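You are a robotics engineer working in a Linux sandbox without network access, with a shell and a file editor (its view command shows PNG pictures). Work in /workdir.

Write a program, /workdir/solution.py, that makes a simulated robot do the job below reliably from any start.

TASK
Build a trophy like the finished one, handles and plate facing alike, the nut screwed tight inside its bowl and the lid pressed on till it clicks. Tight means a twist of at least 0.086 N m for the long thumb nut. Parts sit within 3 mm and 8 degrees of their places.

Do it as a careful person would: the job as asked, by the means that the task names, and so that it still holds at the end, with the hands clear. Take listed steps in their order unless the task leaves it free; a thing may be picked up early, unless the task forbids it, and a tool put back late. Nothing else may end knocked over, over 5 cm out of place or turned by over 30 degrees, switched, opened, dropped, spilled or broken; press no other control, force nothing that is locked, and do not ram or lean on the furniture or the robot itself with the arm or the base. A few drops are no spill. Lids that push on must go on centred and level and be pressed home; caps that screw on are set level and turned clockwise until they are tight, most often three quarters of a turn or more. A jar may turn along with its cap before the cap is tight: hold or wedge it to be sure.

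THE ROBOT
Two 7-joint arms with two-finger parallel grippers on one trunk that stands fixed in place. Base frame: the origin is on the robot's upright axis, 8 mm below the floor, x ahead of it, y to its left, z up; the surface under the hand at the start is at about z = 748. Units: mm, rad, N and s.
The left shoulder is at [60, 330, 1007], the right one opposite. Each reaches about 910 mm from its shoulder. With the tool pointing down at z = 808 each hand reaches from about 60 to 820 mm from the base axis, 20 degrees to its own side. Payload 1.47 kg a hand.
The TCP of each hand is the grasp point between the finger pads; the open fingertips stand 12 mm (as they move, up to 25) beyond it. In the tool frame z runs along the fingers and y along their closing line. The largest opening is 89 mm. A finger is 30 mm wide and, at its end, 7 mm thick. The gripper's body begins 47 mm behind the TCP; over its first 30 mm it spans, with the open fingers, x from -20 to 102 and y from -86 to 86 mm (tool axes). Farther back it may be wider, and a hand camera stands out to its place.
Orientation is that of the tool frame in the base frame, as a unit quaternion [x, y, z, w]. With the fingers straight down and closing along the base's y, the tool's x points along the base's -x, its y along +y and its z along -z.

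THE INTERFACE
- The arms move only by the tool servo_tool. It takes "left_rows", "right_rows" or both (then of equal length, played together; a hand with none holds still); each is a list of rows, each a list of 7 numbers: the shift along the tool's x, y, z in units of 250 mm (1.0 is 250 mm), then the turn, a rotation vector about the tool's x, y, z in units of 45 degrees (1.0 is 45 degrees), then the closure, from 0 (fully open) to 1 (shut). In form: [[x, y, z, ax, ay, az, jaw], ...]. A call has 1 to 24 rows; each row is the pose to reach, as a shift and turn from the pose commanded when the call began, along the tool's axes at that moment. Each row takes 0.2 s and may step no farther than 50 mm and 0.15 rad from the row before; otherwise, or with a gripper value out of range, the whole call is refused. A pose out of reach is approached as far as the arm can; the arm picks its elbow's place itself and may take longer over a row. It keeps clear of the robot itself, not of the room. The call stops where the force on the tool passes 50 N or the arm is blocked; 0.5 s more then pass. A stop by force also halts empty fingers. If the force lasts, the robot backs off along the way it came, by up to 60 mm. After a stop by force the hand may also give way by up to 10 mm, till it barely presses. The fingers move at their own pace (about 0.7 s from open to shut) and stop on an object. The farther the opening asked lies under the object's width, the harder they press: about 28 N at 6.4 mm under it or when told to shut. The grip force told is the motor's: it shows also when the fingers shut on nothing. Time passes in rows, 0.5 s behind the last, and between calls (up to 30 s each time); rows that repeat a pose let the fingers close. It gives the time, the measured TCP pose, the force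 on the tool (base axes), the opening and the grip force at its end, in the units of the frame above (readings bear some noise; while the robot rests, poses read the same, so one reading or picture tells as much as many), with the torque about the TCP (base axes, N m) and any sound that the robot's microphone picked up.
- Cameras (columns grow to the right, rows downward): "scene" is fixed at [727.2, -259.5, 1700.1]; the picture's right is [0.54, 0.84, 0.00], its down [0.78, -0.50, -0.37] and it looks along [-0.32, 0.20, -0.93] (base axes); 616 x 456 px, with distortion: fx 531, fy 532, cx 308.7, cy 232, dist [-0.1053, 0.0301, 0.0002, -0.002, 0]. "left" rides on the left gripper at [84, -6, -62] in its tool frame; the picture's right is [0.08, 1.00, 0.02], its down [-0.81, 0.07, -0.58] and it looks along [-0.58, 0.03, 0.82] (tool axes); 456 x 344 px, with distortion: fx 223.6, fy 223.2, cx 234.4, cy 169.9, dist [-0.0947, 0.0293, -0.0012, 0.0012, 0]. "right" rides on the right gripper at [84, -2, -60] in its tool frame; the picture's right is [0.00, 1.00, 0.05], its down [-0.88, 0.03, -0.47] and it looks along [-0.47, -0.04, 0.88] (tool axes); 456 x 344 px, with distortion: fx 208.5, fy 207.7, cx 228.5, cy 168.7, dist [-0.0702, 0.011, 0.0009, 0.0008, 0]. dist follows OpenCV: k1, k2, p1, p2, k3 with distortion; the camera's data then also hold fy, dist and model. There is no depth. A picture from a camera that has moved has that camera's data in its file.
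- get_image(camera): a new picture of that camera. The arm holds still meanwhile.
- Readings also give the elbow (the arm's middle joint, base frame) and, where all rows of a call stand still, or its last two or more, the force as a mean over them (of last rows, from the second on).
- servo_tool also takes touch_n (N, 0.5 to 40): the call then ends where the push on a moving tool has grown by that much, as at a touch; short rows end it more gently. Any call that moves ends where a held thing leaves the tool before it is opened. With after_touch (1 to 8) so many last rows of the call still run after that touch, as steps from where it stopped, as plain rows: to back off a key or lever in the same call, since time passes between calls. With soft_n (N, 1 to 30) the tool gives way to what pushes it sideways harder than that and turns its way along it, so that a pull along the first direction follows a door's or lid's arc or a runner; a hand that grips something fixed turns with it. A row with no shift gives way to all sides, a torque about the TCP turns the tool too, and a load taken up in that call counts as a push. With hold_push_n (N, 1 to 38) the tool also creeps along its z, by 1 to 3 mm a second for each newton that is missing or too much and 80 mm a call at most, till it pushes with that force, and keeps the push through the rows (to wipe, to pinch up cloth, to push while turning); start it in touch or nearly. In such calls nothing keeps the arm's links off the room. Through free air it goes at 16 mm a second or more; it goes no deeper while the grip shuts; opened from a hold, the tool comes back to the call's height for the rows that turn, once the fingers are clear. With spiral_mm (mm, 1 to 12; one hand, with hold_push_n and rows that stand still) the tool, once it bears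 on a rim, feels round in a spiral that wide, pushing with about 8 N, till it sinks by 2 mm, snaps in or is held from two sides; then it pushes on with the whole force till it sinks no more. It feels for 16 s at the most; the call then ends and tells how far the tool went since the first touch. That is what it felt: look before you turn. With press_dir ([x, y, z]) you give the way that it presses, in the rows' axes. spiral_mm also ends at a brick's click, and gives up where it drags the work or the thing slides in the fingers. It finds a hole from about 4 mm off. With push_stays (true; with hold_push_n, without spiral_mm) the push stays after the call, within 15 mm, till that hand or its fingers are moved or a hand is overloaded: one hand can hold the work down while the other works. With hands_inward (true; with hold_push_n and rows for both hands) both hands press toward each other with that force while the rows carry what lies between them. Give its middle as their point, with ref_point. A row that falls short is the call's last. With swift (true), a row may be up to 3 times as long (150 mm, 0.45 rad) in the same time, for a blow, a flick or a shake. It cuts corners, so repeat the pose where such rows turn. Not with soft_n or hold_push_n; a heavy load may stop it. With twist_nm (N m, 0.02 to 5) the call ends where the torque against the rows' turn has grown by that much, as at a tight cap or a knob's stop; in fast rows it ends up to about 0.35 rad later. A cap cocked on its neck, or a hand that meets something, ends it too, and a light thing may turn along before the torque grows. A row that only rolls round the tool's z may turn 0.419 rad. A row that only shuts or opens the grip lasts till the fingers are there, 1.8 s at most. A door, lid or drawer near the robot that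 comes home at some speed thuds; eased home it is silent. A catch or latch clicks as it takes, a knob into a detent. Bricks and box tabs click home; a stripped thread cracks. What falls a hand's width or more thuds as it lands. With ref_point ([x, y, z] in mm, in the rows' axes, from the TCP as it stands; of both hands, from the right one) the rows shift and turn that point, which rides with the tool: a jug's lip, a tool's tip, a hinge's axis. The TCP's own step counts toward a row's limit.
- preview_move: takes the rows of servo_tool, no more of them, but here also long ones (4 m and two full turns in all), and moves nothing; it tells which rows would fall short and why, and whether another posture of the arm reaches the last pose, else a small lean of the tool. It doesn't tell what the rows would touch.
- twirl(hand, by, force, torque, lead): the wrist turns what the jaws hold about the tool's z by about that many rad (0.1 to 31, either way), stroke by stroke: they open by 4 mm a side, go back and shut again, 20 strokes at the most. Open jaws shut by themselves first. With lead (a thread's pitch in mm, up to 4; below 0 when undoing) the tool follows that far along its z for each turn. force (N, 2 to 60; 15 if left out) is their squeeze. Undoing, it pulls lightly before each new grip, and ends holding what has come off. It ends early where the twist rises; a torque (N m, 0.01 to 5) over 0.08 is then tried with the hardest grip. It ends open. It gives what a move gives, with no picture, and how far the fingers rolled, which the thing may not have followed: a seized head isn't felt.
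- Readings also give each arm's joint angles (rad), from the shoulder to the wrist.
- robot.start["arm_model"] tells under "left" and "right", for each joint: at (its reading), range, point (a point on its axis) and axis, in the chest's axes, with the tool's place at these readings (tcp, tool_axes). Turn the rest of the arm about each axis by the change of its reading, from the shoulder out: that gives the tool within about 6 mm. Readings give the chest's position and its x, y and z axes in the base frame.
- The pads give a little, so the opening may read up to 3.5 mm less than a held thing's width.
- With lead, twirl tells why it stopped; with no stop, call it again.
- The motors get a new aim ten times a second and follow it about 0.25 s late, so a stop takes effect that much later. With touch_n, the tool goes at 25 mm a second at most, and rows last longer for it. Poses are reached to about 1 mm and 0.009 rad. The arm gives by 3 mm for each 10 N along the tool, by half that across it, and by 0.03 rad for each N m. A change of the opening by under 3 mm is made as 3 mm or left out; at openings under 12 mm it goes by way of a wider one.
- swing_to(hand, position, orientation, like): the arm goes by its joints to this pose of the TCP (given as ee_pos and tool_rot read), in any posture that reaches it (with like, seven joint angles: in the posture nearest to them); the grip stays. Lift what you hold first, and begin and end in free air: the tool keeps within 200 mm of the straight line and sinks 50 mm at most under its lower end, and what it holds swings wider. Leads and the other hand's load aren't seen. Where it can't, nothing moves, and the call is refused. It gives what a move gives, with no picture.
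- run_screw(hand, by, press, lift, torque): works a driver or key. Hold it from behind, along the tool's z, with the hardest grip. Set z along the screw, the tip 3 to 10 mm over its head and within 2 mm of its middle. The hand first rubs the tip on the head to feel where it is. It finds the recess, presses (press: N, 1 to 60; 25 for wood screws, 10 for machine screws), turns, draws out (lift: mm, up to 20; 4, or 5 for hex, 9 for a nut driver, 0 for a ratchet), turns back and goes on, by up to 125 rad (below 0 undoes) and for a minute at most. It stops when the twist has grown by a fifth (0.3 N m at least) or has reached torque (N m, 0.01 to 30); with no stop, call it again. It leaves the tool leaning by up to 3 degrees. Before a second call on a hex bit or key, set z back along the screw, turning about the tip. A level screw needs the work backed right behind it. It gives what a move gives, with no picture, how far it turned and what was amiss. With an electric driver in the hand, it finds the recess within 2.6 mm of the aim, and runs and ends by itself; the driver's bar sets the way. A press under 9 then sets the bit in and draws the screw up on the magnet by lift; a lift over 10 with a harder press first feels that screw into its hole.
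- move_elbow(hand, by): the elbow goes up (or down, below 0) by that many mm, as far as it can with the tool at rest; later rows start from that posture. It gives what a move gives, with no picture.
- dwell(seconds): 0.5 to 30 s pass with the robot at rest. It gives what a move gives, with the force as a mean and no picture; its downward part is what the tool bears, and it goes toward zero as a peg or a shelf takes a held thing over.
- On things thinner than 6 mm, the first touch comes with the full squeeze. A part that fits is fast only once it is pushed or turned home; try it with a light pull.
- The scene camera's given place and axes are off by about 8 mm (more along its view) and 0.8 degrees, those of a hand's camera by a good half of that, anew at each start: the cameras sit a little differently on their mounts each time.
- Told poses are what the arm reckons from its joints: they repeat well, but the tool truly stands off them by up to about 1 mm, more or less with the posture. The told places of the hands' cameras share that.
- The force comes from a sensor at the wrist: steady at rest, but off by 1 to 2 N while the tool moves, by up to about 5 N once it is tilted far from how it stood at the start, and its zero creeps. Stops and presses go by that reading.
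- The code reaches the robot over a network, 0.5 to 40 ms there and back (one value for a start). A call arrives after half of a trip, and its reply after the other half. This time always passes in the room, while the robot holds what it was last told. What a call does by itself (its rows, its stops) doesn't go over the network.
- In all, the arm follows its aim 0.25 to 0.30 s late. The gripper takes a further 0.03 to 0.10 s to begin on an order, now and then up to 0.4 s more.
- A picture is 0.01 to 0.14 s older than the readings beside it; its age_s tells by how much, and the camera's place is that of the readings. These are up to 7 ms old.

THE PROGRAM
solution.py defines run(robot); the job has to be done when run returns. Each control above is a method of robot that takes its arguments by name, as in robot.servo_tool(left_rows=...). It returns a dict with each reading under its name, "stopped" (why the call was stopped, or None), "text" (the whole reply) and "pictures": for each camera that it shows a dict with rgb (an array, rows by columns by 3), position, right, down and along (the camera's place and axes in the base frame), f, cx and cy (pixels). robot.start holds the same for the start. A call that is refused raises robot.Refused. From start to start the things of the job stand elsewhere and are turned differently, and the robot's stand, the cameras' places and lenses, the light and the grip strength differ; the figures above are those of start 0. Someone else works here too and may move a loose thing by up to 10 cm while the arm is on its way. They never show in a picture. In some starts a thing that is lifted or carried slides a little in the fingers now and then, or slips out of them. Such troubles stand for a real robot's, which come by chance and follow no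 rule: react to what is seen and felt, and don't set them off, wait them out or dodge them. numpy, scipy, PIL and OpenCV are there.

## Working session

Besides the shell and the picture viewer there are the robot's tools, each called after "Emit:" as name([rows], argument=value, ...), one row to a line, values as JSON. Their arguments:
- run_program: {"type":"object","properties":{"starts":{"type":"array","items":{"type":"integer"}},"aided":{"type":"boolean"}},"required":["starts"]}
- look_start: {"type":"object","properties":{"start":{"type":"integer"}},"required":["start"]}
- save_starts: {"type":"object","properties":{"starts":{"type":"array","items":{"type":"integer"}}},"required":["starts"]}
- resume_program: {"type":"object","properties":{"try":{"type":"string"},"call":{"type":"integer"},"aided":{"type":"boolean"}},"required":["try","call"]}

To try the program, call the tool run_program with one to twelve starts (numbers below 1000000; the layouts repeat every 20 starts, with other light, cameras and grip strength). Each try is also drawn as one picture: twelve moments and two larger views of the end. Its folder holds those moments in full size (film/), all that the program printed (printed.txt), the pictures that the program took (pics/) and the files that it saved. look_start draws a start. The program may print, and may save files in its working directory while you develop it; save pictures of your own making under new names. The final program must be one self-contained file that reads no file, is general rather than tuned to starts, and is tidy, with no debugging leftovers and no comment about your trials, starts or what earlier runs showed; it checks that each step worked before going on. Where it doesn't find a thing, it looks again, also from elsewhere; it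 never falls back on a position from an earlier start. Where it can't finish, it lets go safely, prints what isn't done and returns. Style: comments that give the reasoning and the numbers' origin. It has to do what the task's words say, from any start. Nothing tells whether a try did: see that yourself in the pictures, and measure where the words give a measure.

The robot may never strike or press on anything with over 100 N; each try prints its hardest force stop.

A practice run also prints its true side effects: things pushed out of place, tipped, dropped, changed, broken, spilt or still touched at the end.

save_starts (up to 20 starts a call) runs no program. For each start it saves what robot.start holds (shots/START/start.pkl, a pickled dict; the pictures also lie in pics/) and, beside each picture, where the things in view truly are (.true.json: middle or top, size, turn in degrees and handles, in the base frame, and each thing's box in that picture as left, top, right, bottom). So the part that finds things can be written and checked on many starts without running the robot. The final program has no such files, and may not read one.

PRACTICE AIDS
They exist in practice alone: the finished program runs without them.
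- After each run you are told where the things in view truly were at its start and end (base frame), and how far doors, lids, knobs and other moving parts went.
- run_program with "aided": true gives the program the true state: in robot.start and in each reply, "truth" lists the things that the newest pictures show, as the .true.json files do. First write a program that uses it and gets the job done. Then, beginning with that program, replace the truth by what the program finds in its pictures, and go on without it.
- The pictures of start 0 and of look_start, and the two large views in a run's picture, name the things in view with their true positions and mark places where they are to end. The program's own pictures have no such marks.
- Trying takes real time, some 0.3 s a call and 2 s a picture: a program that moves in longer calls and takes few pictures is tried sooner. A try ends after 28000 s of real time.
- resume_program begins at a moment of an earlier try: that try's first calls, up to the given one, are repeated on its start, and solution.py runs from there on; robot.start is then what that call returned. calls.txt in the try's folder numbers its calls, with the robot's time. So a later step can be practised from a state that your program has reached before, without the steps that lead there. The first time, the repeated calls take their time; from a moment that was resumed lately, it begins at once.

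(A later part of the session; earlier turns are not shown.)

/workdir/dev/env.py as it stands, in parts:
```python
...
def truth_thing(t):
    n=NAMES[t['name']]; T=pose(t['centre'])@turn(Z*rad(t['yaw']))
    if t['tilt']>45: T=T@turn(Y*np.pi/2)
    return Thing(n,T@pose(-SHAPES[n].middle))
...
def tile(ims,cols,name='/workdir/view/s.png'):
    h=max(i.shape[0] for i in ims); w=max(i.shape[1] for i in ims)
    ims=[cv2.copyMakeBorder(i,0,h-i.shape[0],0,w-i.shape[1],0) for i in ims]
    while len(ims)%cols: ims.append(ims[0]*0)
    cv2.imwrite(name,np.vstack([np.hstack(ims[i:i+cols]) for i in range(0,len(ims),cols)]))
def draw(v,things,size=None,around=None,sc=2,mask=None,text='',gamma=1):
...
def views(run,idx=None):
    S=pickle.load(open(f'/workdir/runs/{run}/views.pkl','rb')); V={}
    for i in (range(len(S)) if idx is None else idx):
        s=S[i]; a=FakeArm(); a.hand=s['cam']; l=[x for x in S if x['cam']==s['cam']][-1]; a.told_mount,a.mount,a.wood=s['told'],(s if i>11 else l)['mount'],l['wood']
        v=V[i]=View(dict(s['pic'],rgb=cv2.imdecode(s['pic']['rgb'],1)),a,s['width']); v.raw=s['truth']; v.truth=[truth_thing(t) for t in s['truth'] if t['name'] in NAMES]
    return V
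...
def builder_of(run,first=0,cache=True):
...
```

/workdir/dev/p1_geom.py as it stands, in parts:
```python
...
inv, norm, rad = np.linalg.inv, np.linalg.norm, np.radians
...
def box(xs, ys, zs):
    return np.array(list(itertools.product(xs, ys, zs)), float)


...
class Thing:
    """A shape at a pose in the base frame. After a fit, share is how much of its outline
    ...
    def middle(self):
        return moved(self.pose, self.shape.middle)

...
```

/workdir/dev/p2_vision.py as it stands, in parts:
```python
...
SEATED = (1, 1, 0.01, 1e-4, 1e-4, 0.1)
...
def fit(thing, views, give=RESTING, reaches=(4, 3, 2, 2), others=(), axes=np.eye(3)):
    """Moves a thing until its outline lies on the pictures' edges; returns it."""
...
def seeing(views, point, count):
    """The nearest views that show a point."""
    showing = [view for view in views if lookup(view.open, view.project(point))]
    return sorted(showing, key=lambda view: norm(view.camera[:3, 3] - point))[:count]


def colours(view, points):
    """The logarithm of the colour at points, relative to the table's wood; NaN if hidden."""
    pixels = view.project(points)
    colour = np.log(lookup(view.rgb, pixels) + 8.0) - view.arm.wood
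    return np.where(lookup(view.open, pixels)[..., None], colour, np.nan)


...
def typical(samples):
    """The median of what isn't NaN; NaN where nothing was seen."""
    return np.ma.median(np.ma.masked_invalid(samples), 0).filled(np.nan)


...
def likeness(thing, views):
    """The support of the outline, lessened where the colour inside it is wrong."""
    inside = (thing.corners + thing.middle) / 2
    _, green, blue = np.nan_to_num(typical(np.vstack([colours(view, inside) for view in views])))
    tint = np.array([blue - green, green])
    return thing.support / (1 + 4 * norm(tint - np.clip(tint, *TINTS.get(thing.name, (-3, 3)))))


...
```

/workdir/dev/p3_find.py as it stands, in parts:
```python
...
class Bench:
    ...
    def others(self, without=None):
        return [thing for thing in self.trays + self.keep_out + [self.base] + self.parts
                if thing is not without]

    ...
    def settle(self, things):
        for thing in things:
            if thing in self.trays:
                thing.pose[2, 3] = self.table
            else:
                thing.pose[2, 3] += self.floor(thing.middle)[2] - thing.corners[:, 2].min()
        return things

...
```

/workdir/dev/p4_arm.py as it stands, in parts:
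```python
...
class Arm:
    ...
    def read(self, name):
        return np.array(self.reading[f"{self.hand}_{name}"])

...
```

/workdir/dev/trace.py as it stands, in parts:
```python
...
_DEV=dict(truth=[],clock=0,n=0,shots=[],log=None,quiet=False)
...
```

Emit:
run_program(starts=[300,301,302,303,304,305,307,310,311,313,317,319], aided=true)

```text
start 300: the program ran to its end; ended at 1203 s after 503 calls; force stops 0; side effects: none; picture: runs/041_start300/film.png
truly, at the start (base frame, mm): marble trophy base middle [603.0, -88.0, 819.0], turned -99.0 degrees; trophy plate middle [500.0, -176.0, 764.0], turned -170.0 degrees; trophy plinth middle [450.0, -261.0, 755.0], turned -85.0 degrees; trophy collar middle [521.0, -303.0, 752.0], turned -66.0 degrees; trophy column middle [569.0, -240.0, 769.0], turned -73.0 degrees; trophy collar middle [583.0, 75.0, 752.0], turned -75.0 degrees; trophy stem middle [591.0, 134.0, 760.0], turned -155.0 degrees; trophy bowl middle [510.0, 115.0, 766.0], turned -132.0 degrees; long thumb nut middle [552.0, 209.0, 756.0], turned -40.0 degrees; star lid middle [466.0, -424.0, 775.0], turned 21.0 degrees; blue trophy parts tray middle [543.0, 158.0, 751.0], turned 81.0 degrees; red trophy parts tray middle [499.0, -251.0, 753.0], turned 56.0 degrees; finished trophy middle [655.0, 378.0, 853.0], turned -84.0 degrees; paint brush middle [637.0, -316.0, 750.0], turned 74.0 degrees; paint brush middle [684.0, -310.0, 750.0], turned 77.0 degrees
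truly, at the end (base frame, mm): marble trophy base middle [603.0, -88.0, 819.0], turned -99.0 degrees; trophy plate middle [561.0, -82.0, 790.0], turned -99.0 degrees; trophy plinth middle [616.0, -91.0, 781.0], turned -100.0 degrees; trophy collar middle [616.0, -91.0, 792.0], turned -67.0 degrees; trophy column middle [617.0, -91.0, 817.0], turned -98.0 degrees; trophy collar middle [617.0, -91.0, 842.0], turned 126.0 degrees; trophy stem middle [694.0, -53.0, 757.0], turned -67.0 degrees; trophy bowl middle [510.0, 115.0, 766.0], turned -132.0 degrees; long thumb nut middle [551.0, 208.0, 756.0], turned -129.0 degrees; star lid middle [466.0, -424.0, 775.0], turned 21.0 degrees; blunt pencil middle [574.0, -561.0, 748.0], turned 88.0 degrees
Setback with the plinth: dropped
Setback with the stem: dropped
Setback with the stem: the stem can't be gripped where it is
Setback with the stem: the stem can't be gripped where it is
Setback with the stem: the stem can't be gripped where it is
Setback with the stem: the stem can't be gripped where it is
Setback with the stem: the stem can't be gripped where it is
Setback with the stem: the stem can't be gripped where it is
Setback with the stem: the stem can't be gripped where it is
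Setback with the stem: the stem can't be gripped where it is
Setback with the stem: the stem can't be gripped where it is
Setback with the stem: the stem can't be gripped where it is
Setback with the stem: the stem can't be gripped where it is
Not done, still to be fitted: stem, bowl, nut, lid
clock 1203 real 2979 pics 184

start 301: the program ran to its end; ended at 1005 s after 428 calls; force stops 0; side effects: none; picture: runs/041_start301/film.png
truly, at the start (base frame, mm): marble trophy base middle [624.0, -101.0, 805.0], turned -5.0 degrees; trophy plate middle [516.0, -262.0, 750.0], turned 145.0 degrees; trophy plinth middle [506.0, -158.0, 741.0], turned -171.0 degrees; trophy collar middle [412.0, -175.0, 738.0], turned 67.0 degrees; trophy column middle [419.0, -284.0, 755.0], turned -67.0 degrees; trophy collar middle [512.0, 245.0, 738.0], turned 39.0 degrees; trophy stem middle [540.0, 149.0, 746.0], turned -150.0 degrees; trophy bowl middle [594.0, 209.0, 752.0], turned -93.0 degrees; long thumb nut middle [472.0, -397.0, 738.0], turned -9.0 degrees; star lid middle [612.0, 113.0, 765.0], turned -128.0 degrees; blue trophy parts tray middle [567.0, 168.0, 737.0], turned -90.0 degrees; red trophy parts tray middle [470.0, -232.0, 739.0], turned -83.0 degrees; paint brush middle [610.0, -299.0, 736.0], turned 83.0 degrees; paint brush middle [648.0, -295.0, 736.0], turned 81.0 degrees; award card middle [781.0, -58.0, 732.0], turned -98.0 degrees; award card middle [781.0, -58.0, 731.0], turned -100.0 degrees
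truly, at the end (base frame, mm): marble trophy base middle [625.0, -100.0, 805.0], turned -5.0 degrees; trophy plate middle [621.0, -142.0, 776.0], turned -5.0 degrees; trophy plinth middle [626.0, -86.0, 767.0], turned 85.0 degrees; trophy collar middle [626.0, -86.0, 778.0], turned -28.0 degrees; trophy column middle [627.0, -87.0, 803.0], turned -73.0 degrees; trophy collar middle [627.0, -86.0, 828.0], turned 98.0 degrees; trophy stem middle [627.0, -86.0, 844.0], turned 167.0 degrees; trophy bowl middle [627.0, -86.0, 874.0], turned -5.0 degrees; star lid middle [627.0, -86.0, 917.0], turned 175.0 degrees
truly, parts that move: sharpener crank turns from 0 (shut) to 360 (open) degrees: -0 at the start, -0 to -0 on the way, -0 at the end
Setback with the collar: dropped
Setback with the bowl: dropped
Setback with the lid: dropped
The trophy is built: the nut is tight and the lid has clicked.
clock 1005 real 2360 pics 102

start 302: the program ran to its end; ended at 1801 s after 761 calls; force stops 0; side effects: none; picture: runs/041_start302/film.png
truly, at the start (base frame, mm): marble trophy base middle [471.0, 63.0, 808.0], turned -14.0 degrees; trophy plate middle [550.0, -146.0, 754.0], turned 159.0 degrees; trophy plinth middle [520.0, -60.0, 745.0], turned 112.0 degrees; trophy collar middle [433.0, -104.0, 742.0], turned 148.0 degrees; trophy column middle [478.0, -148.0, 759.0], turned -103.0 degrees; trophy collar middle [328.0, 307.0, 742.0], turned -75.0 degrees; trophy stem middle [343.0, 235.0, 750.0], turned -14.0 degrees; trophy bowl middle [414.0, 288.0, 756.0], turned 147.0 degrees; long thumb nut middle [379.0, 194.0, 746.0], turned 56.0 degrees; star lid middle [539.0, -295.0, 764.0], turned 101.0 degrees; red trophy parts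 tray middle [499.0, -127.0, 743.0], turned -74.0 degrees; paint brush middle [632.0, -88.0, 739.0], turned 119.0 degrees; blue trophy parts tray middle [390.0, 258.0, 741.0], turned -81.0 degrees; paint brush middle [698.0, -136.0, 739.0], turned 110.0 degrees; finished trophy middle [443.0, 509.0, 843.0], turned -93.0 degrees
truly, at the end (base frame, mm): marble trophy base middle [471.0, 63.0, 808.0], turned -14.0 degrees; trophy plate middle [461.0, 22.0, 780.0], turned -14.0 degrees; trophy plinth middle [475.0, 76.0, 771.0], turned -14.0 degrees; trophy collar middle [475.0, 76.0, 782.0], turned 39.0 degrees; trophy column middle [474.0, 77.0, 807.0], turned 132.0 degrees; trophy collar middle [475.0, 77.0, 832.0], turned -113.0 degrees; trophy stem middle [474.0, 77.0, 848.0], turned -22.0 degrees; trophy bowl middle [475.0, 77.0, 878.0], turned 166.0 degrees; long thumb nut middle [474.0, 77.0, 891.0], turned -158.0 degrees; star lid middle [497.0, -359.0, 755.0], turned -113.0 degrees; finished trophy middle [443.0, 509.0, 843.0], turned -93.0 degrees
truly, parts that move: glue gun stand switch turns from -12 (shut) to 12 (open) degrees: -12 at the start, -12 to -12 on the way, -12 at the end; sharpener crank turns from 0 (shut) to 360 (open) degrees: -0 at the start, -0 to -0 on the way, -0 at the end
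Setback with the collar: dropped
Setback with the bowl: dropped
Setback with the nut: it found no way there; nothing moved
Setback with the lid: dropped
Setback with the lid: the lid wasn't between the jaws
Setback with the lid: the lid wasn't between the jaws
Setback with the lid: the lid wasn't between the jaws
Setback with the lid: the lid wasn't between the jaws
Setback with the lid: the lid wasn't between the jaws
Setback with the lid: the lid wasn't between the jaws
Setback with the lid: the lid wasn't between the jaws
Setback with the lid: the lid wasn't between the jaws
Setback with the lid: the lid wasn't between the jaws
Setback with the lid: the lid wasn't between the jaws
Setback with the lid: the lid wasn't between the jaws
Not done, still to be fitted: lid
clock 1801 real 3499 pics 238

start 303: the program ran to its end; ended at 964 s after 420 calls; force stops 0; side effects: none; picture: runs/041_start303/film.png
truly, at the start (base frame, mm): marble trophy base middle [489.0, -22.0, 821.0], turned 56.0 degrees; trophy plate middle [561.0, 132.0, 766.0], turned -178.0 degrees; trophy plinth middle [585.0, 246.0, 757.0], turned -167.0 degrees; trophy collar middle [515.0, 227.0, 754.0], turned -12.0 degrees; trophy column middle [503.0, 161.0, 771.0], turned -114.0 degrees; trophy collar middle [489.0, -156.0, 754.0], turned 25.0 degrees; trophy stem middle [466.0, -250.0, 762.0], turned -5.0 degrees; trophy bowl middle [560.0, -184.0, 768.0], turned 128.0 degrees; long thumb nut middle [522.0, -390.0, 754.0], turned 167.0 degrees; star lid middle [533.0, -318.0, 781.0], turned -102.0 degrees; red trophy parts tray middle [539.0, 188.0, 755.0], turned -100.0 degrees; blue trophy parts tray middle [517.0, -241.0, 753.0], turned -102.0 degrees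; paint brush middle [639.0, -262.0, 752.0], turned 85.0 degrees; paint brush middle [664.0, -264.0, 752.0], turned 88.0 degrees; finished trophy middle [638.0, 430.0, 855.0], turned -106.0 degrees
truly, at the end (base frame, mm): marble trophy base middle [489.0, -22.0, 821.0], turned 56.0 degrees; trophy plate middle [524.0, -46.0, 792.0], turned 56.0 degrees; trophy plinth middle [477.0, -14.0, 783.0], turned 146.0 degrees; trophy collar middle [477.0, -14.0, 794.0], turned -24.0 degrees; trophy column middle [478.0, -14.0, 819.0], turned -44.0 degrees; trophy collar middle [478.0, -14.0, 844.0], turned -1.0 degrees; trophy stem middle [478.0, -14.0, 860.0], turned 65.0 degrees; trophy bowl middle [478.0, -14.0, 890.0], turned 56.0 degrees; long thumb nut middle [478.0, -14.0, 903.0], turned -76.0 degrees; star lid middle [478.0, -14.0, 933.0], turned -124.0 degrees; blunt pencil middle [580.0, -536.0, 750.0], turned 49.0 degrees
truly, parts that move: shavings drawer slides from 0 (shut) to 60 (open) mm: 0 at the start, 0 to 0 on the way, 0 at the end
Setback with the plinth: dropped
Setback with the column: dropped
Setback with the lid: the lid isn't where it was
Setback with the lid: dropped
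The trophy is built: the nut is tight and the lid has clicked.
clock 964 real 2360 pics 109

start 304: the program ran to its end; ended at 992 s after 417 calls; force stops 0; side effects: none; picture: runs/041_start304/film.png
truly, at the start (base frame, mm): marble trophy base middle [423.0, 71.0, 816.0], turned -130.0 degrees; trophy plate middle [480.0, -185.0, 762.0], turned 14.0 degrees; trophy plinth middle [489.0, -108.0, 753.0], turned 25.0 degrees; trophy collar middle [403.0, -84.0, 750.0], turned -95.0 degrees; trophy column middle [391.0, -183.0, 767.0], turned -162.0 degrees; trophy collar middle [419.0, 365.0, 750.0], turned 161.0 degrees; trophy stem middle [400.0, 294.0, 758.0], turned -82.0 degrees; trophy bowl middle [488.0, 350.0, 764.0], turned 9.0 degrees; long thumb nut middle [439.0, -284.0, 750.0], turned 11.0 degrees; star lid middle [459.0, 269.0, 777.0], turned 84.0 degrees; blue trophy parts tray middle [445.0, 309.0, 749.0], turned -104.0 degrees; red trophy parts tray middle [458.0, -133.0, 751.0], turned -95.0 degrees; paint brush middle [603.0, -124.0, 748.0], turned 91.0 degrees; award card middle [718.0, 116.0, 744.0], turned -88.0 degrees; award card middle [718.0, 116.0, 743.0], turned -90.0 degrees; award card middle [718.0, 116.0, 742.0], turned -92.0 degrees
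truly, at the end (base frame, mm): marble trophy base middle [423.0, 70.0, 816.0], turned -130.0 degrees; trophy plate middle [391.0, 97.0, 788.0], turned -130.0 degrees; trophy plinth middle [434.0, 61.0, 779.0], turned -130.0 degrees; trophy collar middle [434.0, 61.0, 790.0], turned -17.0 degrees; trophy column middle [434.0, 61.0, 815.0], turned 38.0 degrees; trophy collar middle [434.0, 61.0, 840.0], turned 68.0 degrees; trophy stem middle [435.0, 61.0, 856.0], turned 103.0 degrees; trophy bowl middle [434.0, 61.0, 886.0], turned -130.0 degrees; star lid middle [434.0, 61.0, 929.0], turned 50.0 degrees; finished trophy middle [540.0, 540.0, 851.0], turned -94.0 degrees; blue trophy parts tray middle [445.0, 309.0, 749.0], turned -104.0 degrees; blunt pencil middle [550.0, -441.0, 746.0], turned 41.0 degrees
truly, parts that move: glue gun stand switch turns from -12 (shut) to 12 (open) degrees: -12 at the start, -12 to -12 on the way, -12 at the end; sharpener crank turns from 0 (shut) to 360 (open) degrees: -0 at the start, -0 to -0 on the way, -0 at the end; shavings drawer slides from 0 (shut) to 60 (open) mm: 0 at the start, 0 to 0 on the way, 0 at the end
Setback with the column: dropped
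Setback with the nut: dropped
Setback with the lid: dropped
The trophy is built: the nut is tight and the lid has clicked.
clock 992 real 2288 pics 97

start 305: the program ran to its end; ended at 1124 s after 477 calls; force stops 0; side effects: trophy column on the floor; picture: runs/041_start305/film.png
truly, at the start (base frame, mm): marble trophy base middle [513.0, 73.0, 822.0], turned 11.0 degrees; trophy plate middle [482.0, -158.0, 768.0], turned -53.0 degrees; trophy plinth middle [463.0, -77.0, 759.0], turned -80.0 degrees; trophy collar middle [380.0, -102.0, 756.0], turned 22.0 degrees; trophy column middle [396.0, -152.0, 773.0], turned 7.0 degrees; trophy collar middle [449.0, 353.0, 756.0], turned -71.0 degrees; trophy stem middle [452.0, 261.0, 764.0], turned -172.0 degrees; trophy bowl middle [503.0, 315.0, 770.0], turned 118.0 degrees; long thumb nut middle [436.0, -279.0, 756.0], turned -177.0 degrees; star lid middle [508.0, -304.0, 778.0], turned 159.0 degrees; red trophy parts tray middle [442.0, -122.0, 757.0], turned -82.0 degrees; paint brush middle [579.0, -219.0, 753.0], turned 99.0 degrees; paint brush middle [630.0, -179.0, 753.0], turned 86.0 degrees; blue trophy parts tray middle [480.0, 280.0, 755.0], turned -97.0 degrees; wooden door plaque middle [733.0, -143.0, 754.0], turned 124.0 degrees; ink pad middle [738.0, -295.0, 755.0], turned 25.0 degrees
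truly, at the end (base frame, mm): marble trophy base middle [513.0, 73.0, 822.0], turned 11.0 degrees; trophy plate middle [521.0, 32.0, 794.0], turned 11.0 degrees; trophy plinth middle [510.0, 87.0, 785.0], turned -79.0 degrees; trophy collar middle [380.0, -102.0, 756.0], turned 22.0 degrees; trophy collar middle [510.0, 87.0, 796.0], turned -126.0 degrees; trophy stem middle [452.0, 261.0, 764.0], turned -172.0 degrees; trophy bowl middle [505.0, 314.0, 770.0], turned 117.0 degrees; long thumb nut middle [436.0, -279.0, 756.0], turned -177.0 degrees; star lid middle [508.0, -304.0, 778.0], turned 159.0 degrees; blunt pencil middle [548.0, -464.0, 751.0], turned 58.0 degrees; finished trophy middle [623.0, 503.0, 857.0], turned -49.0 degrees
truly, parts that move: glue gun stand switch turns from -12 (shut) to 12 (open) degrees: -12 at the start, -12 to -12 on the way, -12 at the end; sharpener crank turns from 0 (shut) to 360 (open) degrees: -0 at the start, -0 to -0 on the way, -0 at the end; shavings drawer slides from 0 (shut) to 60 (open) mm: 0 at the start, 0 to 0 on the way, 0 at the end
Setback with the plinth: dropped
Setback with the collar: the hand met something on its way to the collar
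Setback with the column: dropped
Setback with the column: the column isn't where it was
Setback with the column: the column isn't where it was
Setback with the column: the column isn't where it was
Setback with the column: the hand met something on its way to the column
Setback with the column: the hand met something on its way to the column
Setback with the column: the column isn't where it was
Not done, still to be fitted: column, collar, stem, bowl, nut, lid
clock 1124 real 2955 pics 168

start 307: the program ran to its end; ended at 1500 s after 590 calls; force stops 0; side effects: none; picture: runs/041_start307/film.png
truly, at the start (base frame, mm): marble trophy base middle [568.0, 40.0, 809.0], turned -172.0 degrees; trophy plate middle [543.0, -117.0, 755.0], turned 172.0 degrees; trophy plinth middle [554.0, -172.0, 746.0], turned 71.0 degrees; trophy collar middle [645.0, -170.0, 743.0], turned 164.0 degrees; trophy column middle [626.0, -114.0, 760.0], turned 177.0 degrees; trophy collar middle [608.0, 207.0, 743.0], turned 176.0 degrees; trophy stem middle [627.0, 270.0, 751.0], turned -150.0 degrees; trophy bowl middle [525.0, 233.0, 757.0], turned 161.0 degrees; long thumb nut middle [556.0, 303.0, 747.0], turned 69.0 degrees; star lid middle [610.0, -301.0, 765.0], turned 24.0 degrees; red trophy parts tray middle [592.0, -140.0, 744.0], turned 93.0 degrees; blue trophy parts tray middle [581.0, 264.0, 742.0], turned 80.0 degrees; paint brush middle [726.0, -155.0, 740.0], turned 86.0 degrees; paint brush middle [751.0, -123.0, 740.0], turned 86.0 degrees; blunt pencil middle [671.0, -386.0, 739.0], turned 65.0 degrees; wooden door plaque middle [837.0, -106.0, 741.0], turned 73.0 degrees
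truly, at the end (base frame, mm): marble trophy base middle [567.0, 39.0, 809.0], turned -173.0 degrees; trophy plate middle [562.0, 81.0, 781.0], turned -173.0 degrees; trophy plinth middle [569.0, 26.0, 772.0], turned 97.0 degrees; trophy collar middle [569.0, 25.0, 833.0], turned 66.0 degrees; trophy column middle [569.0, 25.0, 808.0], turned 109.0 degrees; trophy collar middle [570.0, 25.0, 783.0], turned -83.0 degrees; trophy stem middle [569.0, 25.0, 849.0], turned 5.0 degrees; trophy bowl middle [569.0, 25.0, 879.0], turned -174.0 degrees; long thumb nut middle [569.0, 25.0, 892.0], turned 26.0 degrees; star lid middle [659.0, -264.0, 751.0], turned -86.0 degrees
truly, parts that move: sharpener crank turns from 0 (shut) to 360 (open) degrees: -0 at the start, -0 to -0 on the way, -0 at the end
Setback with the stem: dropped
Setback with the lid: dropped
Setback with the lid: the lid can't be gripped where it is
Setback with the lid: the lid can't be gripped where it is
Setback with the lid: the lid can't be gripped where it is
Setback with the lid: the lid can't be gripped where it is
Setback with the lid: the lid can't be gripped where it is
Setback with the lid: the lid can't be gripped where it is
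Setback with the lid: the lid can't be gripped where it is
Setback with the lid: the lid can't be gripped where it is
Setback with the lid: the lid can't be gripped where it is
Setback with the lid: the lid can't be gripped where it is
Setback with the lid: the lid can't be gripped where it is
Not done, still to be fitted: lid
clock 1500 real 3473 pics 197

start 310: the program ran to its end; ended at 988 s after 415 calls; force stops 0; side effects: none; picture: runs/041_start310/film.png
truly, at the start (base frame, mm): marble trophy base middle [460.0, -45.0, 824.0], turned -165.0 degrees; trophy plate middle [502.0, -315.0, 769.0], turned 102.0 degrees; trophy plinth middle [503.0, -231.0, 760.0], turned 65.0 degrees; trophy collar middle [436.0, -170.0, 757.0], turned 29.0 degrees; trophy column middle [412.0, -265.0, 774.0], turned -72.0 degrees; trophy collar middle [443.0, 185.0, 757.0], turned -154.0 degrees; trophy stem middle [469.0, 120.0, 765.0], turned -162.0 degrees; trophy bowl middle [506.0, 219.0, 771.0], turned -130.0 degrees; long thumb nut middle [595.0, -416.0, 757.0], turned 178.0 degrees; star lid middle [539.0, 124.0, 784.0], turned 165.0 degrees; red trophy parts tray middle [472.0, -252.0, 758.0], turned -106.0 degrees; blue trophy parts tray middle [500.0, 156.0, 756.0], turned -73.0 degrees; paint brush middle [641.0, -258.0, 755.0], turned 76.0 degrees
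truly, at the end (base frame, mm): marble trophy base middle [461.0, -46.0, 824.0], turned -164.0 degrees; trophy plate middle [449.0, -5.0, 795.0], turned -164.0 degrees; trophy plinth middle [465.0, -59.0, 786.0], turned 106.0 degrees; trophy collar middle [465.0, -59.0, 847.0], turned -2.0 degrees; trophy column middle [465.0, -59.0, 822.0], turned 97.0 degrees; trophy collar middle [465.0, -59.0, 797.0], turned -46.0 degrees; trophy stem middle [465.0, -60.0, 863.0], turned 16.0 degrees; trophy bowl middle [464.0, -60.0, 893.0], turned 15.0 degrees; long thumb nut middle [465.0, -59.0, 906.0], turned 100.0 degrees; star lid middle [464.0, -60.0, 936.0], turned 16.0 degrees; finished trophy middle [605.0, 421.0, 858.0], turned -115.0 degrees
truly, parts that move: glue gun stand switch turns from -12 (shut) to 12 (open) degrees: -12 at the start, -12 to -12 on the way, -12 at the end
Setback with the column: dropped
Setback with the nut: dropped
Setback with the lid: dropped
The trophy is built: the nut is tight and the lid has clicked.
clock 988 real 2273 pics 97

start 311: the program ran to its end; ended at 835 s after 356 calls; force stops 0; side effects: none; picture: runs/041_start311/film.png
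truly, at the start (base frame, mm): marble trophy base middle [548.0, -127.0, 807.0], turned -1.0 degrees; trophy plate middle [625.0, -394.0, 753.0], turned -11.0 degrees; trophy plinth middle [624.0, -292.0, 744.0], turned -85.0 degrees; trophy collar middle [562.0, -267.0, 741.0], turned 96.0 degrees; trophy column middle [560.0, -354.0, 758.0], turned 39.0 degrees; trophy collar middle [531.0, 133.0, 741.0], turned -96.0 degrees; trophy stem middle [515.0, 78.0, 749.0], turned 60.0 degrees; trophy bowl middle [616.0, 138.0, 755.0], turned 70.0 degrees; long thumb nut middle [601.0, -500.0, 741.0], turned 112.0 degrees; star lid middle [594.0, 8.0, 767.0], turned -34.0 degrees; red trophy parts tray middle [592.0, -329.0, 742.0], turned -97.0 degrees; blue trophy parts tray middle [572.0, 73.0, 740.0], turned -97.0 degrees; paint brush middle [716.0, -364.0, 738.0], turned 89.0 degrees; finished trophy middle [601.0, 338.0, 842.0], turned -108.0 degrees
truly, at the end (base frame, mm): marble trophy base middle [548.0, -127.0, 807.0], turned -1.0 degrees; trophy plate middle [546.0, -168.0, 779.0], turned -2.0 degrees; trophy plinth middle [548.0, -112.0, 770.0], turned -91.0 degrees; trophy collar middle [548.0, -113.0, 781.0], turned 152.0 degrees; trophy column middle [548.0, -113.0, 806.0], turned -57.0 degrees; trophy bowl middle [548.0, -113.0, 877.0], turned -2.0 degrees; star lid middle [548.0, -113.0, 919.0], turned 178.0 degrees
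Setback with the plate: the arm fell short of its aim
Setback with the column: dropped
Setback with the lid: dropped
The trophy is built: the nut is tight and the lid has clicked.
clock 835 real 1705 pics 81

start 313: the program ran to its end; ended at 837 s after 346 calls; force stops 0; side effects: craft card was pushed out of place; picture: runs/041_start313/film.png
truly, at the start (base frame, mm): marble trophy base middle [609.0, -8.0, 811.0], turned 75.0 degrees; trophy plate middle [497.0, -158.0, 757.0], turned 77.0 degrees; trophy plinth middle [514.0, -286.0, 748.0], turned -29.0 degrees; trophy collar middle [595.0, -245.0, 745.0], turned -144.0 degrees; trophy column middle [586.0, -184.0, 762.0], turned 142.0 degrees; trophy collar middle [508.0, 141.0, 745.0], turned -164.0 degrees; trophy stem middle [549.0, 224.0, 753.0], turned 166.0 degrees; trophy bowl middle [442.0, 180.0, 759.0], turned 167.0 degrees; long thumb nut middle [610.0, -334.0, 745.0], turned 29.0 degrees; star lid middle [482.0, 260.0, 771.0], turned 91.0 degrees; blue trophy parts tray middle [509.0, 216.0, 744.0], turned 76.0 degrees; red trophy parts tray middle [544.0, -218.0, 746.0], turned 99.0 degrees; finished trophy middle [557.0, 394.0, 845.0], turned -104.0 degrees; paint brush middle [710.0, -273.0, 742.0], turned 102.0 degrees
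truly, at the end (base frame, mm): marble trophy base middle [609.0, -8.0, 811.0], turned 75.0 degrees; trophy plate middle [497.0, -158.0, 757.0], turned 77.0 degrees; trophy plinth middle [514.0, -286.0, 748.0], turned -29.0 degrees; trophy collar middle [595.0, -245.0, 745.0], turned -144.0 degrees; trophy column middle [586.0, -184.0, 762.0], turned 142.0 degrees; trophy collar middle [508.0, 141.0, 745.0], turned -164.0 degrees; trophy stem middle [549.0, 224.0, 753.0], turned 166.0 degrees; trophy bowl middle [442.0, 180.0, 759.0], turned 167.0 degrees; long thumb nut middle [610.0, -334.0, 745.0], turned 29.0 degrees; star lid middle [482.0, 260.0, 771.0], turned 91.0 degrees; finished trophy middle [557.0, 394.0, 845.0], turned -104.0 degrees
truly, parts that move: glue gun stand switch turns from -12 (shut) to 12 (open) degrees: -12 at the start, -12 to -12 on the way, -12 at the end; glue gun trigger slides from 0 (shut) to 12 (open) mm: -0 at the start, -0 to -0 on the way, -0 at the end
Setback with the plate: the plate wasn't between the jaws
Setback with the plate: the plate wasn't between the jaws
Setback with the plate: the plate wasn't between the jaws
Setback with the plate: the plate wasn't between the jaws
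Setback with the plate: the plate wasn't between the jaws
Setback with the plate: the plate wasn't between the jaws
Setback with the plate: no camera can get near
Setback with the plate: no camera can get near
Setback with the plate: no camera can get near
Setback with the plate: no camera can get near
Setback with the plate: no camera can get near
Not done, still to be fitted: plate, plinth, collar, column, collar, stem, bowl, nut, lid
clock 837 real 2935 pics 127

start 317: the program ran to its end; ended at 869 s after 383 calls; force stops 0; side effects: none; picture: runs/041_start317/film.png
truly, at the start (base frame, mm): marble trophy base middle [563.0, -82.0, 823.0], turned -114.0 degrees; trophy plate middle [556.0, 91.0, 769.0], turned -76.0 degrees; trophy plinth middle [558.0, 184.0, 760.0], turned -5.0 degrees; trophy collar middle [472.0, 171.0, 757.0], turned 75.0 degrees; trophy column middle [512.0, 97.0, 774.0], turned -180.0 degrees; trophy collar middle [397.0, -211.0, 757.0], turned -109.0 degrees; trophy stem middle [384.0, -267.0, 765.0], turned 85.0 degrees; trophy bowl middle [457.0, -246.0, 771.0], turned -77.0 degrees; long thumb nut middle [425.0, -348.0, 761.0], turned 148.0 degrees; star lid middle [471.0, -447.0, 779.0], turned -153.0 degrees; paint brush middle [634.0, -355.0, 754.0], turned 81.0 degrees; paint brush middle [663.0, -327.0, 754.0], turned 84.0 degrees; blue trophy parts tray middle [441.0, -273.0, 756.0], turned -98.0 degrees; red trophy parts tray middle [538.0, 133.0, 758.0], turned -82.0 degrees; wooden door plaque middle [776.0, -266.0, 755.0], turned 67.0 degrees; ink pad middle [753.0, -447.0, 756.0], turned 46.0 degrees
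truly, at the end (base frame, mm): marble trophy base middle [564.0, -81.0, 823.0], turned -114.0 degrees; trophy plate middle [525.0, -63.0, 795.0], turned -114.0 degrees; trophy plinth middle [577.0, -87.0, 786.0], turned -114.0 degrees; trophy collar middle [577.0, -87.0, 797.0], turned 163.0 degrees; trophy column middle [577.0, -88.0, 822.0], turned 48.0 degrees; trophy collar middle [577.0, -87.0, 846.0], turned 153.0 degrees; trophy stem middle [577.0, -87.0, 862.0], turned 174.0 degrees; trophy bowl middle [577.0, -87.0, 892.0], turned -115.0 degrees; star lid middle [577.0, -87.0, 935.0], turned 66.0 degrees; blue trophy parts tray middle [441.0, -273.0, 756.0], turned -98.0 degrees; blunt pencil middle [580.0, -573.0, 752.0], turned 70.0 degrees
Setback with the nut: dropped
Setback with the lid: dropped
The trophy is built: the nut is tight and the lid has clicked.
clock 869 real 1835 pics 88

start 319: the program ran to its end; ended at 975 s after 420 calls; force stops 0; side effects: none; picture: runs/041_start319/film.png
truly, at the start (base frame, mm): marble trophy base middle [629.0, 160.0, 809.0], turned 53.0 degrees; trophy plate middle [591.0, -9.0, 755.0], turned -150.0 degrees; trophy plinth middle [600.0, -121.0, 746.0], turned 15.0 degrees; trophy collar middle [668.0, -91.0, 743.0], turned 113.0 degrees; trophy column middle [666.0, -25.0, 760.0], turned 60.0 degrees; trophy collar middle [595.0, 328.0, 743.0], turned 158.0 degrees; trophy stem middle [576.0, 391.0, 751.0], turned 169.0 degrees; trophy bowl middle [501.0, 317.0, 757.0], turned -13.0 degrees; long thumb nut middle [564.0, 445.0, 747.0], turned -22.0 degrees; star lid middle [648.0, -218.0, 765.0], turned 34.0 degrees; blue trophy parts tray middle [543.0, 356.0, 742.0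], turned 105.0 degrees; red trophy parts tray middle [631.0, -63.0, 744.0], turned 103.0 degrees; paint brush middle [752.0, -59.0, 740.0], turned 97.0 degrees; paint brush middle [788.0, -52.0, 740.0], turned 98.0 degrees
truly, at the end (base frame, mm): marble trophy base middle [629.0, 160.0, 809.0], turned 53.0 degrees; trophy plate middle [663.0, 135.0, 781.0], turned 53.0 degrees; trophy plinth middle [618.0, 169.0, 772.0], turned -37.0 degrees; trophy collar middle [619.0, 169.0, 783.0], turned 68.0 degrees; trophy column middle [618.0, 168.0, 808.0], turned -15.0 degrees; trophy collar middle [619.0, 168.0, 833.0], turned -149.0 degrees; trophy stem middle [619.0, 169.0, 849.0], turned -46.0 degrees; trophy bowl middle [619.0, 168.0, 879.0], turned 53.0 degrees; long thumb nut middle [618.0, 169.0, 892.0], turned -121.0 degrees; star lid middle [619.0, 168.0, 921.0], turned 53.0 degrees; finished trophy middle [556.0, 614.0, 844.0], turned -24.0 degrees
truly, parts that move: sharpener crank turns from 0 (shut) to 360 (open) degrees: -0 at the start, -0 to -0 on the way, -0 at the end
Setback with the column: dropped
Setback with the stem: the stem isn't where it was
Setback with the nut: it found no way there; nothing moved
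Setback with the lid: dropped
The trophy is built: the nut is tight and the lid has clicked.
clock 975 real 2411 pics 99
```

```bash
cd /workdir; grep -v '^    \.' runs/041_start313/trace.txt | cut -c1-230 | grep -E "plate|SURVEY|SETBACK" | head -36
```

```text
44 #11 stock plate <plate 0.30 [377.5 321.1 754.2] y-262 t0 E[-119.5  479.1   -2.8] t0 dy21> <plate 0.23 [397.5 -97.2 754.2] y-265 t0 E[-99.5  60.8  -2.8] t0 dy18>
44 #11 SURVEY 736.29 <red tray 0.70 [ 544.1 -218.1  746.8] y-261 t0 E[ 0.1 -0.1  0.8] t0 dy-0> <blue tray 0.67 [508.7 215.3 743.5] y75 t0> <base 0.66 [609.2  -8.3 810.6] y75 t0 E[ 0.2 -0.3 -0.4] t0 dy-0>
78 #12 placed <plate 0.03 [651.4 -20.  782.3] y71 t0 E[154.4 138.   25.3] t0 dy-6>
84 #13 placed <plate 0.07 [650.9 -21.  782.3] y76 t0 E[153.9 137.   25.3] t0 dy-1>
126 #25 stock plate <plate 0.42 [715.  383.8 737.8] y-195 t90 E[218.  541.8 -19.2] t0 dy88> <plate 0.41 [699.1 396.8 737.8] y-204 t90 E[202.1 554.8 -19.2] t0 dy79>
126 #25 SURVEY 736.29 <red tray 0.71 [ 544.4 -218.8  745.8] y-262 t0 E[ 0.4 -0.8 -0.2] t0 dy-1> <blue tray 0.61 [509.  215.4 742.5] y75 t0> <base 0.66 [609.3  -8.6 810.6] y75 t0 E[ 0.3 -0.6 -0.4] t0 dy-0>
173 #27 propped? <plate 0.43 [714.8 384.5 737.8] y-186 t90 E[217.8 542.5 -19.2] t0 dy97> <plate 0.47 [715.  384.4 739.6] y-175 t101 E[218.  542.4 -17.4] t0 dy108>
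173 #27 confirm <plate 0.43 [714.8 384.5 737.8] y-186 t90 E[217.8 542.5 -19.2] t0 dy97> 0.41
173 #27 inspect [56.  20.2 54.  21.9] <plate 0.42 [714.8 384.6 737.8] y-187 t90 E[217.8 542.6 -19.2] t0 dy96>
180 #28 confirm <plate 0.50 [714.8 384.  737.8] y-184 t90 E[217.8 542.  -19.2] t0 dy99> 0.53
185 #29 confirm <plate 0.36 [715.2 384.1 737.8] y-180 t90 E[218.2 542.1 -19.2] t0 dy103> 0.30
188 #29 SETBACK the plate wasn't between the jaws
231 #41 stock plate <plate 0.47 [728.2 399.7 737.8] y-242 t90 E[231.2 557.7 -19.2] t0 dy41> <plate 0.47 [728.2 399.7 737.8] y-245 t90 E[231.2 557.7 -19.2] t0 dy38>
231 #41 SURVEY 736.29 <red tray 0.68 [ 544.2 -217.7  745.8] y-261 t0 E[ 0.2  0.3 -0.2] t0 dy-0> <blue tray 0.64 [509.6 215.1 742.5] y76 t0> <base 0.73 [609.5  -8.4 810.6] y75 t0 E[ 0.5 -0.4 -0.4] t0 dy-0>
277 #43 propped? <plate 0.44 [728.7 400.2 737.8] y-246 t90 E[231.7 558.2 -19.2] t0 dy37> <plate 0.48 [728.1 400.1 738.3] y-261 t96 E[231.1 558.1 -18.7] t0 dy22>
277 #43 confirm <plate 0.44 [728.7 400.2 737.8] y-246 t90 E[231.7 558.2 -19.2] t0 dy37> 0.41
277 #43 inspect [55.  16.6 55.  28.6] <plate 0.47 [728.7 400.2 737.8] y-247 t90 E[231.7 558.2 -19.2] t0 dy36>
284 #44 confirm <plate 0.38 [729.1 400.4 737.8] y-246 t90 E[232.1 558.4 -19.2] t0 dy37> 0.35
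289 #45 confirm <plate 0.39 [729.3 400.5 737.8] y-247 t90 E[232.3 558.5 -19.2] t0 dy36> 0.35
293 #45 SETBACK the plate wasn't between the jaws
335 #57 stock plate <plate 0.43 [745.6 386.2 737.8] y-193 t90 E[248.6 544.2 -19.2] t0 dy90> <plate 0.43 [729.6 399.  737.8] y-229 t90 E[232.6 557.  -19.2] t0 dy54>
335 #57 SURVEY 736.29 <red tray 0.68 [ 545.1 -218.5  745.8] y-261 t0 E[ 1.1 -0.5 -0.2] t0 dy-0> <blue tray 0.64 [509.6 214.9 742.5] y76 t0> <base 0.71 [609.3  -8.3 810.6] y75 t0 E[ 0.3 -0.3 -0.4] t0 dy-0>
384 #59 propped? <plate 0.40 [745.5 387.1 737.8] y-188 t90 E[248.5 545.1 -19.2] t0 dy95> <plate 0.47 [745.8 386.9 738.6] y-169 t82 E[248.8 544.9 -18.4] t0 dy114>
384 #59 confirm <plate 0.40 [745.5 387.1 737.8] y-188 t90 E[248.5 545.1 -19.2] t0 dy95> 0.38
384 #59 inspect [55.   8.1 55.   7.8] <plate 0.43 [745.5 387.2 737.8] y-185 t90 E[248.5 545.2 -19.2] t0 dy98>
391 #60 confirm <plate 0.48 [745.5 386.6 737.8] y-185 t90 E[248.5 544.6 -19.2] t0 dy98> 0.51
396 #61 confirm <plate 0.34 [745.8 386.8 737.8] y-179 t90 E[248.8 544.8 -19.2] t0 dy104> 0.28
400 #61 SETBACK the plate wasn't between the jaws
444 #73 stock plate <plate 0.42 [750.1 401.7 737.8] y-200 t90 E[253.1 559.7 -19.2] t0 dy83> <plate 0.42 [750.  401.9 737.8] y-207 t90 E[253.  559.9 -19.2] t0 dy76>
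444 #73 SURVEY 736.29 <red tray 0.71 [ 544.8 -218.7  745.8] y-262 t0 E[ 0.8 -0.7 -0.2] t0 dy-1> <blue tray 0.60 [508.9 214.9 742.5] y75 t0> <base 0.67 [609.2  -8.7 810.6] y75 t0 E[ 0.2 -0.7 -0.4] t0 dy-0>
494 #75 propped? <plate 0.43 [750.4 402.2 737.8] y-244 t90 E[253.4 560.2 -19.2] t0 dy39> <plate 0.50 [749.7 402.  741.1] y-263 t72 E[252.7 560.  -15.9] t0 dy20>
494 #75 confirm <plate 0.43 [750.4 402.2 737.8] y-244 t90 E[253.4 560.2 -19.2] t0 dy39> 0.40
494 #75 inspect [55.  11.5 55.   8. ] <plate 0.42 [750.5 402.2 737.8] y-251 t90 E[253.5 560.2 -19.2] t0 dy32>
504 #76 confirm <plate 0.37 [751.  402.1 737.8] y-252 t90 E[254.  560.1 -19.2] t0 dy31> 0.34
510 #77 confirm <plate 0.42 [751.7 402.4 737.8] y-253 t90 E[254.7 560.4 -19.2] t0 dy30> 0.39
513 #77 SETBACK the plate wasn't between the jaws
```

```bash
cd /workdir && export OMP_NUM_THREADS=1 OPENBLAS_NUM_THREADS=1; cat > dev/t53.py <<'EOF'
exec(open('/workdir/dev/env.py').read())
def trace(*a): pass
B=builder_of(sys.argv[1]); b=B.bench
T=[truth_thing(t) for t in _DEV['truth'] if t['name']=='trophy plate'][0]; b.settle([T])
V=seeing(B.views,T.middle,8); others=b.others()
t=fit(Thing('plate',T.pose),V,others=others); print(t.middle-T.middle,t.support,t.share,likeness(t,V))
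inside=(t.corners+t.middle)/2
for v in V: print(fit(Thing('plate',T.pose),[v],SEATED,others=others).support,np.nanmedian(colours(v,inside),0))
print(typical(np.vstack([colours(v,inside) for v in V])))
print([ (p.name,p.middle.round(),round(p.support,2)) for p in b.parts])
A=T.middle+box((-40,40),(-40,40),(0,))
W=views(sys.argv[1],[26,27,28,29])
tile([draw(v,[t] if k%2 else [],size=210,around=A) for k,v in enumerate(V)]+[draw(v,[],size=210,around=box((650,780),(320,450),(737,))) for v in W.values()],6)
EOF
python3 dev/t53.py 041_start313
```

```text
[-0.17 -1.36  0.  ] 0.4606180879012966 0.6392339813600665 0.4606180879012966
0.06607335008135211 [-0.31 -1.21 -1.45]
0.4485021615874254 [ 0.12 -0.01 -0.3 ]
0.3138662217219202 [-0.24 -0.81 -0.95]
0.2612958530010619 [-0.16 -0.53 -0.84]
0.5989563521893336 [-0.28 -0.82 -1.46]
0.22525794416110204 [-0.15 -0.66 -1.09]
0.37131511421408325 [-0.1  -0.28 -0.42]
0.3833122647303353 [-0.43 -1.28 -1.43]
[-0.21 -0.72 -1.  ]
[('bowl', array([442., 180., 758.]), np.float64(0.62)), ('lid', array([482., 260., 771.]), np.float64(0.68)), ('plinth', array([ 514., -286.,  747.]), np.float64(0.79)), ('column', array([ 587., -185.,  761.]), np.float64(0.84)), ('collar', array([508., 141., 744.]), np.float64(0.9)), ('collar', array([ 595., -246.,  744.]), np.float64(0.84)), ('stem', array([549., 224., 752.]), np.float64(0.74)), ('nut', array([ 610., -334.,  744.]), np.float64(0.45))]
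```

View /workdir/view/s.png

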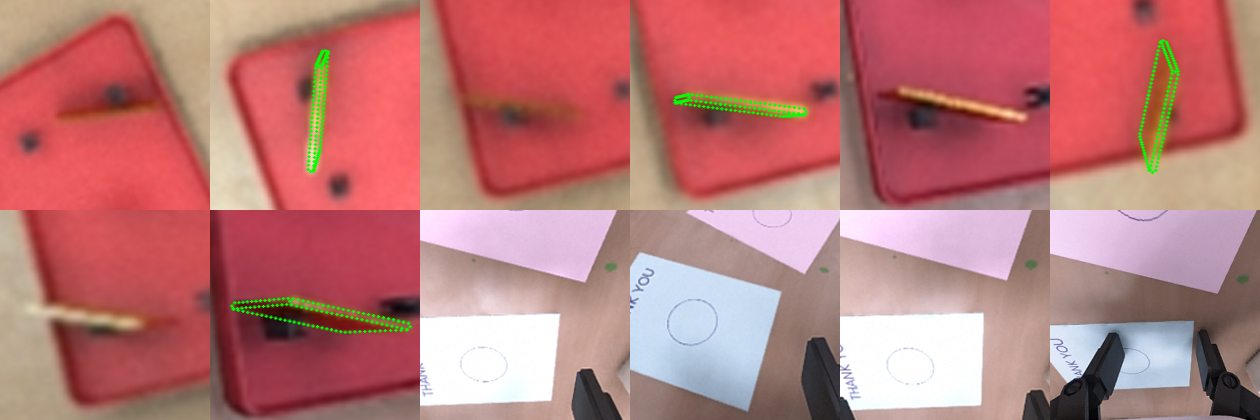

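```bash
cd /workdir && export OMP_NUM_THREADS=1 OPENBLAS_NUM_THREADS=1; cat > dev/t54.py <<'EOF'
import re,glob,collections,numpy as np
R=collections.defaultdict(list)
pat=r'<(\w+) ([\d.]+) \[[^\]]*\] y-?\d+ t(\d+) E\[([^\]]*)\] t(\d+)'
for f in sorted(glob.glob('/workdir/runs/0[2-4]*/trace.txt')):
    if f.split('/')[-2][:3]<'024': continue
    for l in open(f):
        m=re.match(r'\d+ #\d+ (stock|confirm|propped\?) ',l)
        if not m: continue
        for k,(n,s,t,e,tt) in enumerate(re.findall(pat,l)):
            e=np.linalg.norm(np.array(e.split(),float)[:2])
            if m[1]=='confirm': s=l.split()[-1]
            if e<6 and k==0: R[m[1],n,'lying' if int(t)>20 else 'up','true'].append(float(s))
            if e>30: R[m[1],n,'lying' if int(t)>20 else 'up','false'].append(float(s))
for k in sorted(R):
    v=np.sort(R[k])
    if k[0]!='propped?': print(*k,len(v),v[:5] if k[3]=='true' else v[::-1][:5],np.median(v).round(2))
EOF
python3 dev/t54.py; ls -d runs/*/views.pkl | wc -l; ls dev/*.pkl; du -sh runs; df -h /workdir | tail -1
```

```text
confirm base up true 11 [0.44 0.65 0.7  0.7  0.72] 0.72
confirm bowl up true 172 [0.51 0.54 0.56 0.56 0.56] 0.72
confirm collar up false 2 [0.09 0.04] 0.06
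confirm collar up true 315 [0.49 0.49 0.51 0.51 0.51] 0.78
confirm column lying false 7 [0.43 0.3  0.29 0.17 0.17] 0.17
confirm column lying true 8 [0.7  0.73 0.77 0.79 0.79] 0.79
confirm column up false 6 [0.2  0.17 0.12 0.11 0.04] 0.12
confirm column up true 151 [0.73 0.74 0.74 0.77 0.77] 0.86
confirm lid lying true 24 [0.26 0.27 0.28 0.29 0.31] 0.41
confirm lid up false 2 [0.06 0.06] 0.06
confirm lid up true 145 [0.62 0.62 0.62 0.62 0.63] 0.74
confirm nut lying false 4 [0.33 0.16 0.06 0.04] 0.11
confirm nut lying true 276 [0.24 0.31 0.33 0.34 0.35] 0.54
confirm nut up true 14 [0.65 0.66 0.68 0.7  0.71] 0.73
confirm plate lying false 19 [0.53 0.51 0.42 0.41 0.41] 0.38
confirm plate lying true 100 [0.3  0.3  0.31 0.32 0.33] 0.74
confirm plate up true 291 [0.49 0.56 0.56 0.57 0.57] 0.81
confirm plinth up false 2 [0.08 0.04] 0.06
confirm plinth up true 167 [0.58 0.58 0.61 0.61 0.62] 0.88
confirm stem up false 2 [0.1  0.09] 0.1
confirm stem up true 146 [0.52 0.52 0.53 0.54 0.56] 0.67
stock base up true 52 [0.5  0.54 0.55 0.55 0.55] 0.62
stock bowl up true 187 [0.41 0.46 0.47 0.48 0.48] 0.59
stock collar up false 39 [0.85 0.85 0.85 0.85 0.84] 0.75
stock collar up true 308 [0.65 0.68 0.68 0.71 0.71] 0.82
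stock column lying false 20 [0.46 0.46 0.45 0.41 0.4 ] 0.38
stock column lying true 4 [0.69 0.76 0.77 0.78] 0.76
stock column up false 35 [0.31 0.29 0.29 0.29 0.27] 0.2
stock column up true 154 [0.6  0.6  0.62 0.62 0.62] 0.8
stock lid lying true 23 [0.46 0.46 0.46 0.47 0.47] 0.67
stock lid up false 10 [0.34 0.29 0.28 0.27 0.27] 0.26
stock lid up true 231 [0.35 0.44 0.44 0.44 0.45] 0.63
stock nut lying false 134 [0.49 0.46 0.45 0.43 0.42] 0.33
stock nut lying true 188 [0.31 0.31 0.35 0.35 0.36] 0.56
stock nut up true 19 [0.56 0.57 0.59 0.6  0.6 ] 0.64
stock plate lying false 20 [0.49 0.49 0.47 0.47 0.46] 0.43
stock plate lying true 28 [0.52 0.54 0.58 0.58 0.62] 0.72
stock plate up false 40 [0.41 0.38 0.36 0.36 0.35] 0.3
stock plate up true 97 [0.4  0.46 0.46 0.46 0.46] 0.57
stock plinth up false 34 [0.59 0.56 0.56 0.55 0.55] 0.48
stock plinth up true 147 [0.59 0.62 0.63 0.63 0.63] 0.77
stock stem lying false 1 [0.24] 0.24
stock stem lying true 11 [0.53 0.55 0.56 0.61 0.61] 0.61
stock stem up false 126 [0.56 0.55 0.53 0.48 0.48] 0.26
stock stem up true 172 [0.41 0.44 0.45 0.47 0.49] 0.61
146
dev/fallen.pkl
dev/fingers.pkl
dev/nuts.pkl
dev/plates.pkl
dev/plates2.pkl
dev/t23.pkl
dev/true_mounts.pkl
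6.4G	runs
/dev/vda        252G  8.0G   74G  10% /
```

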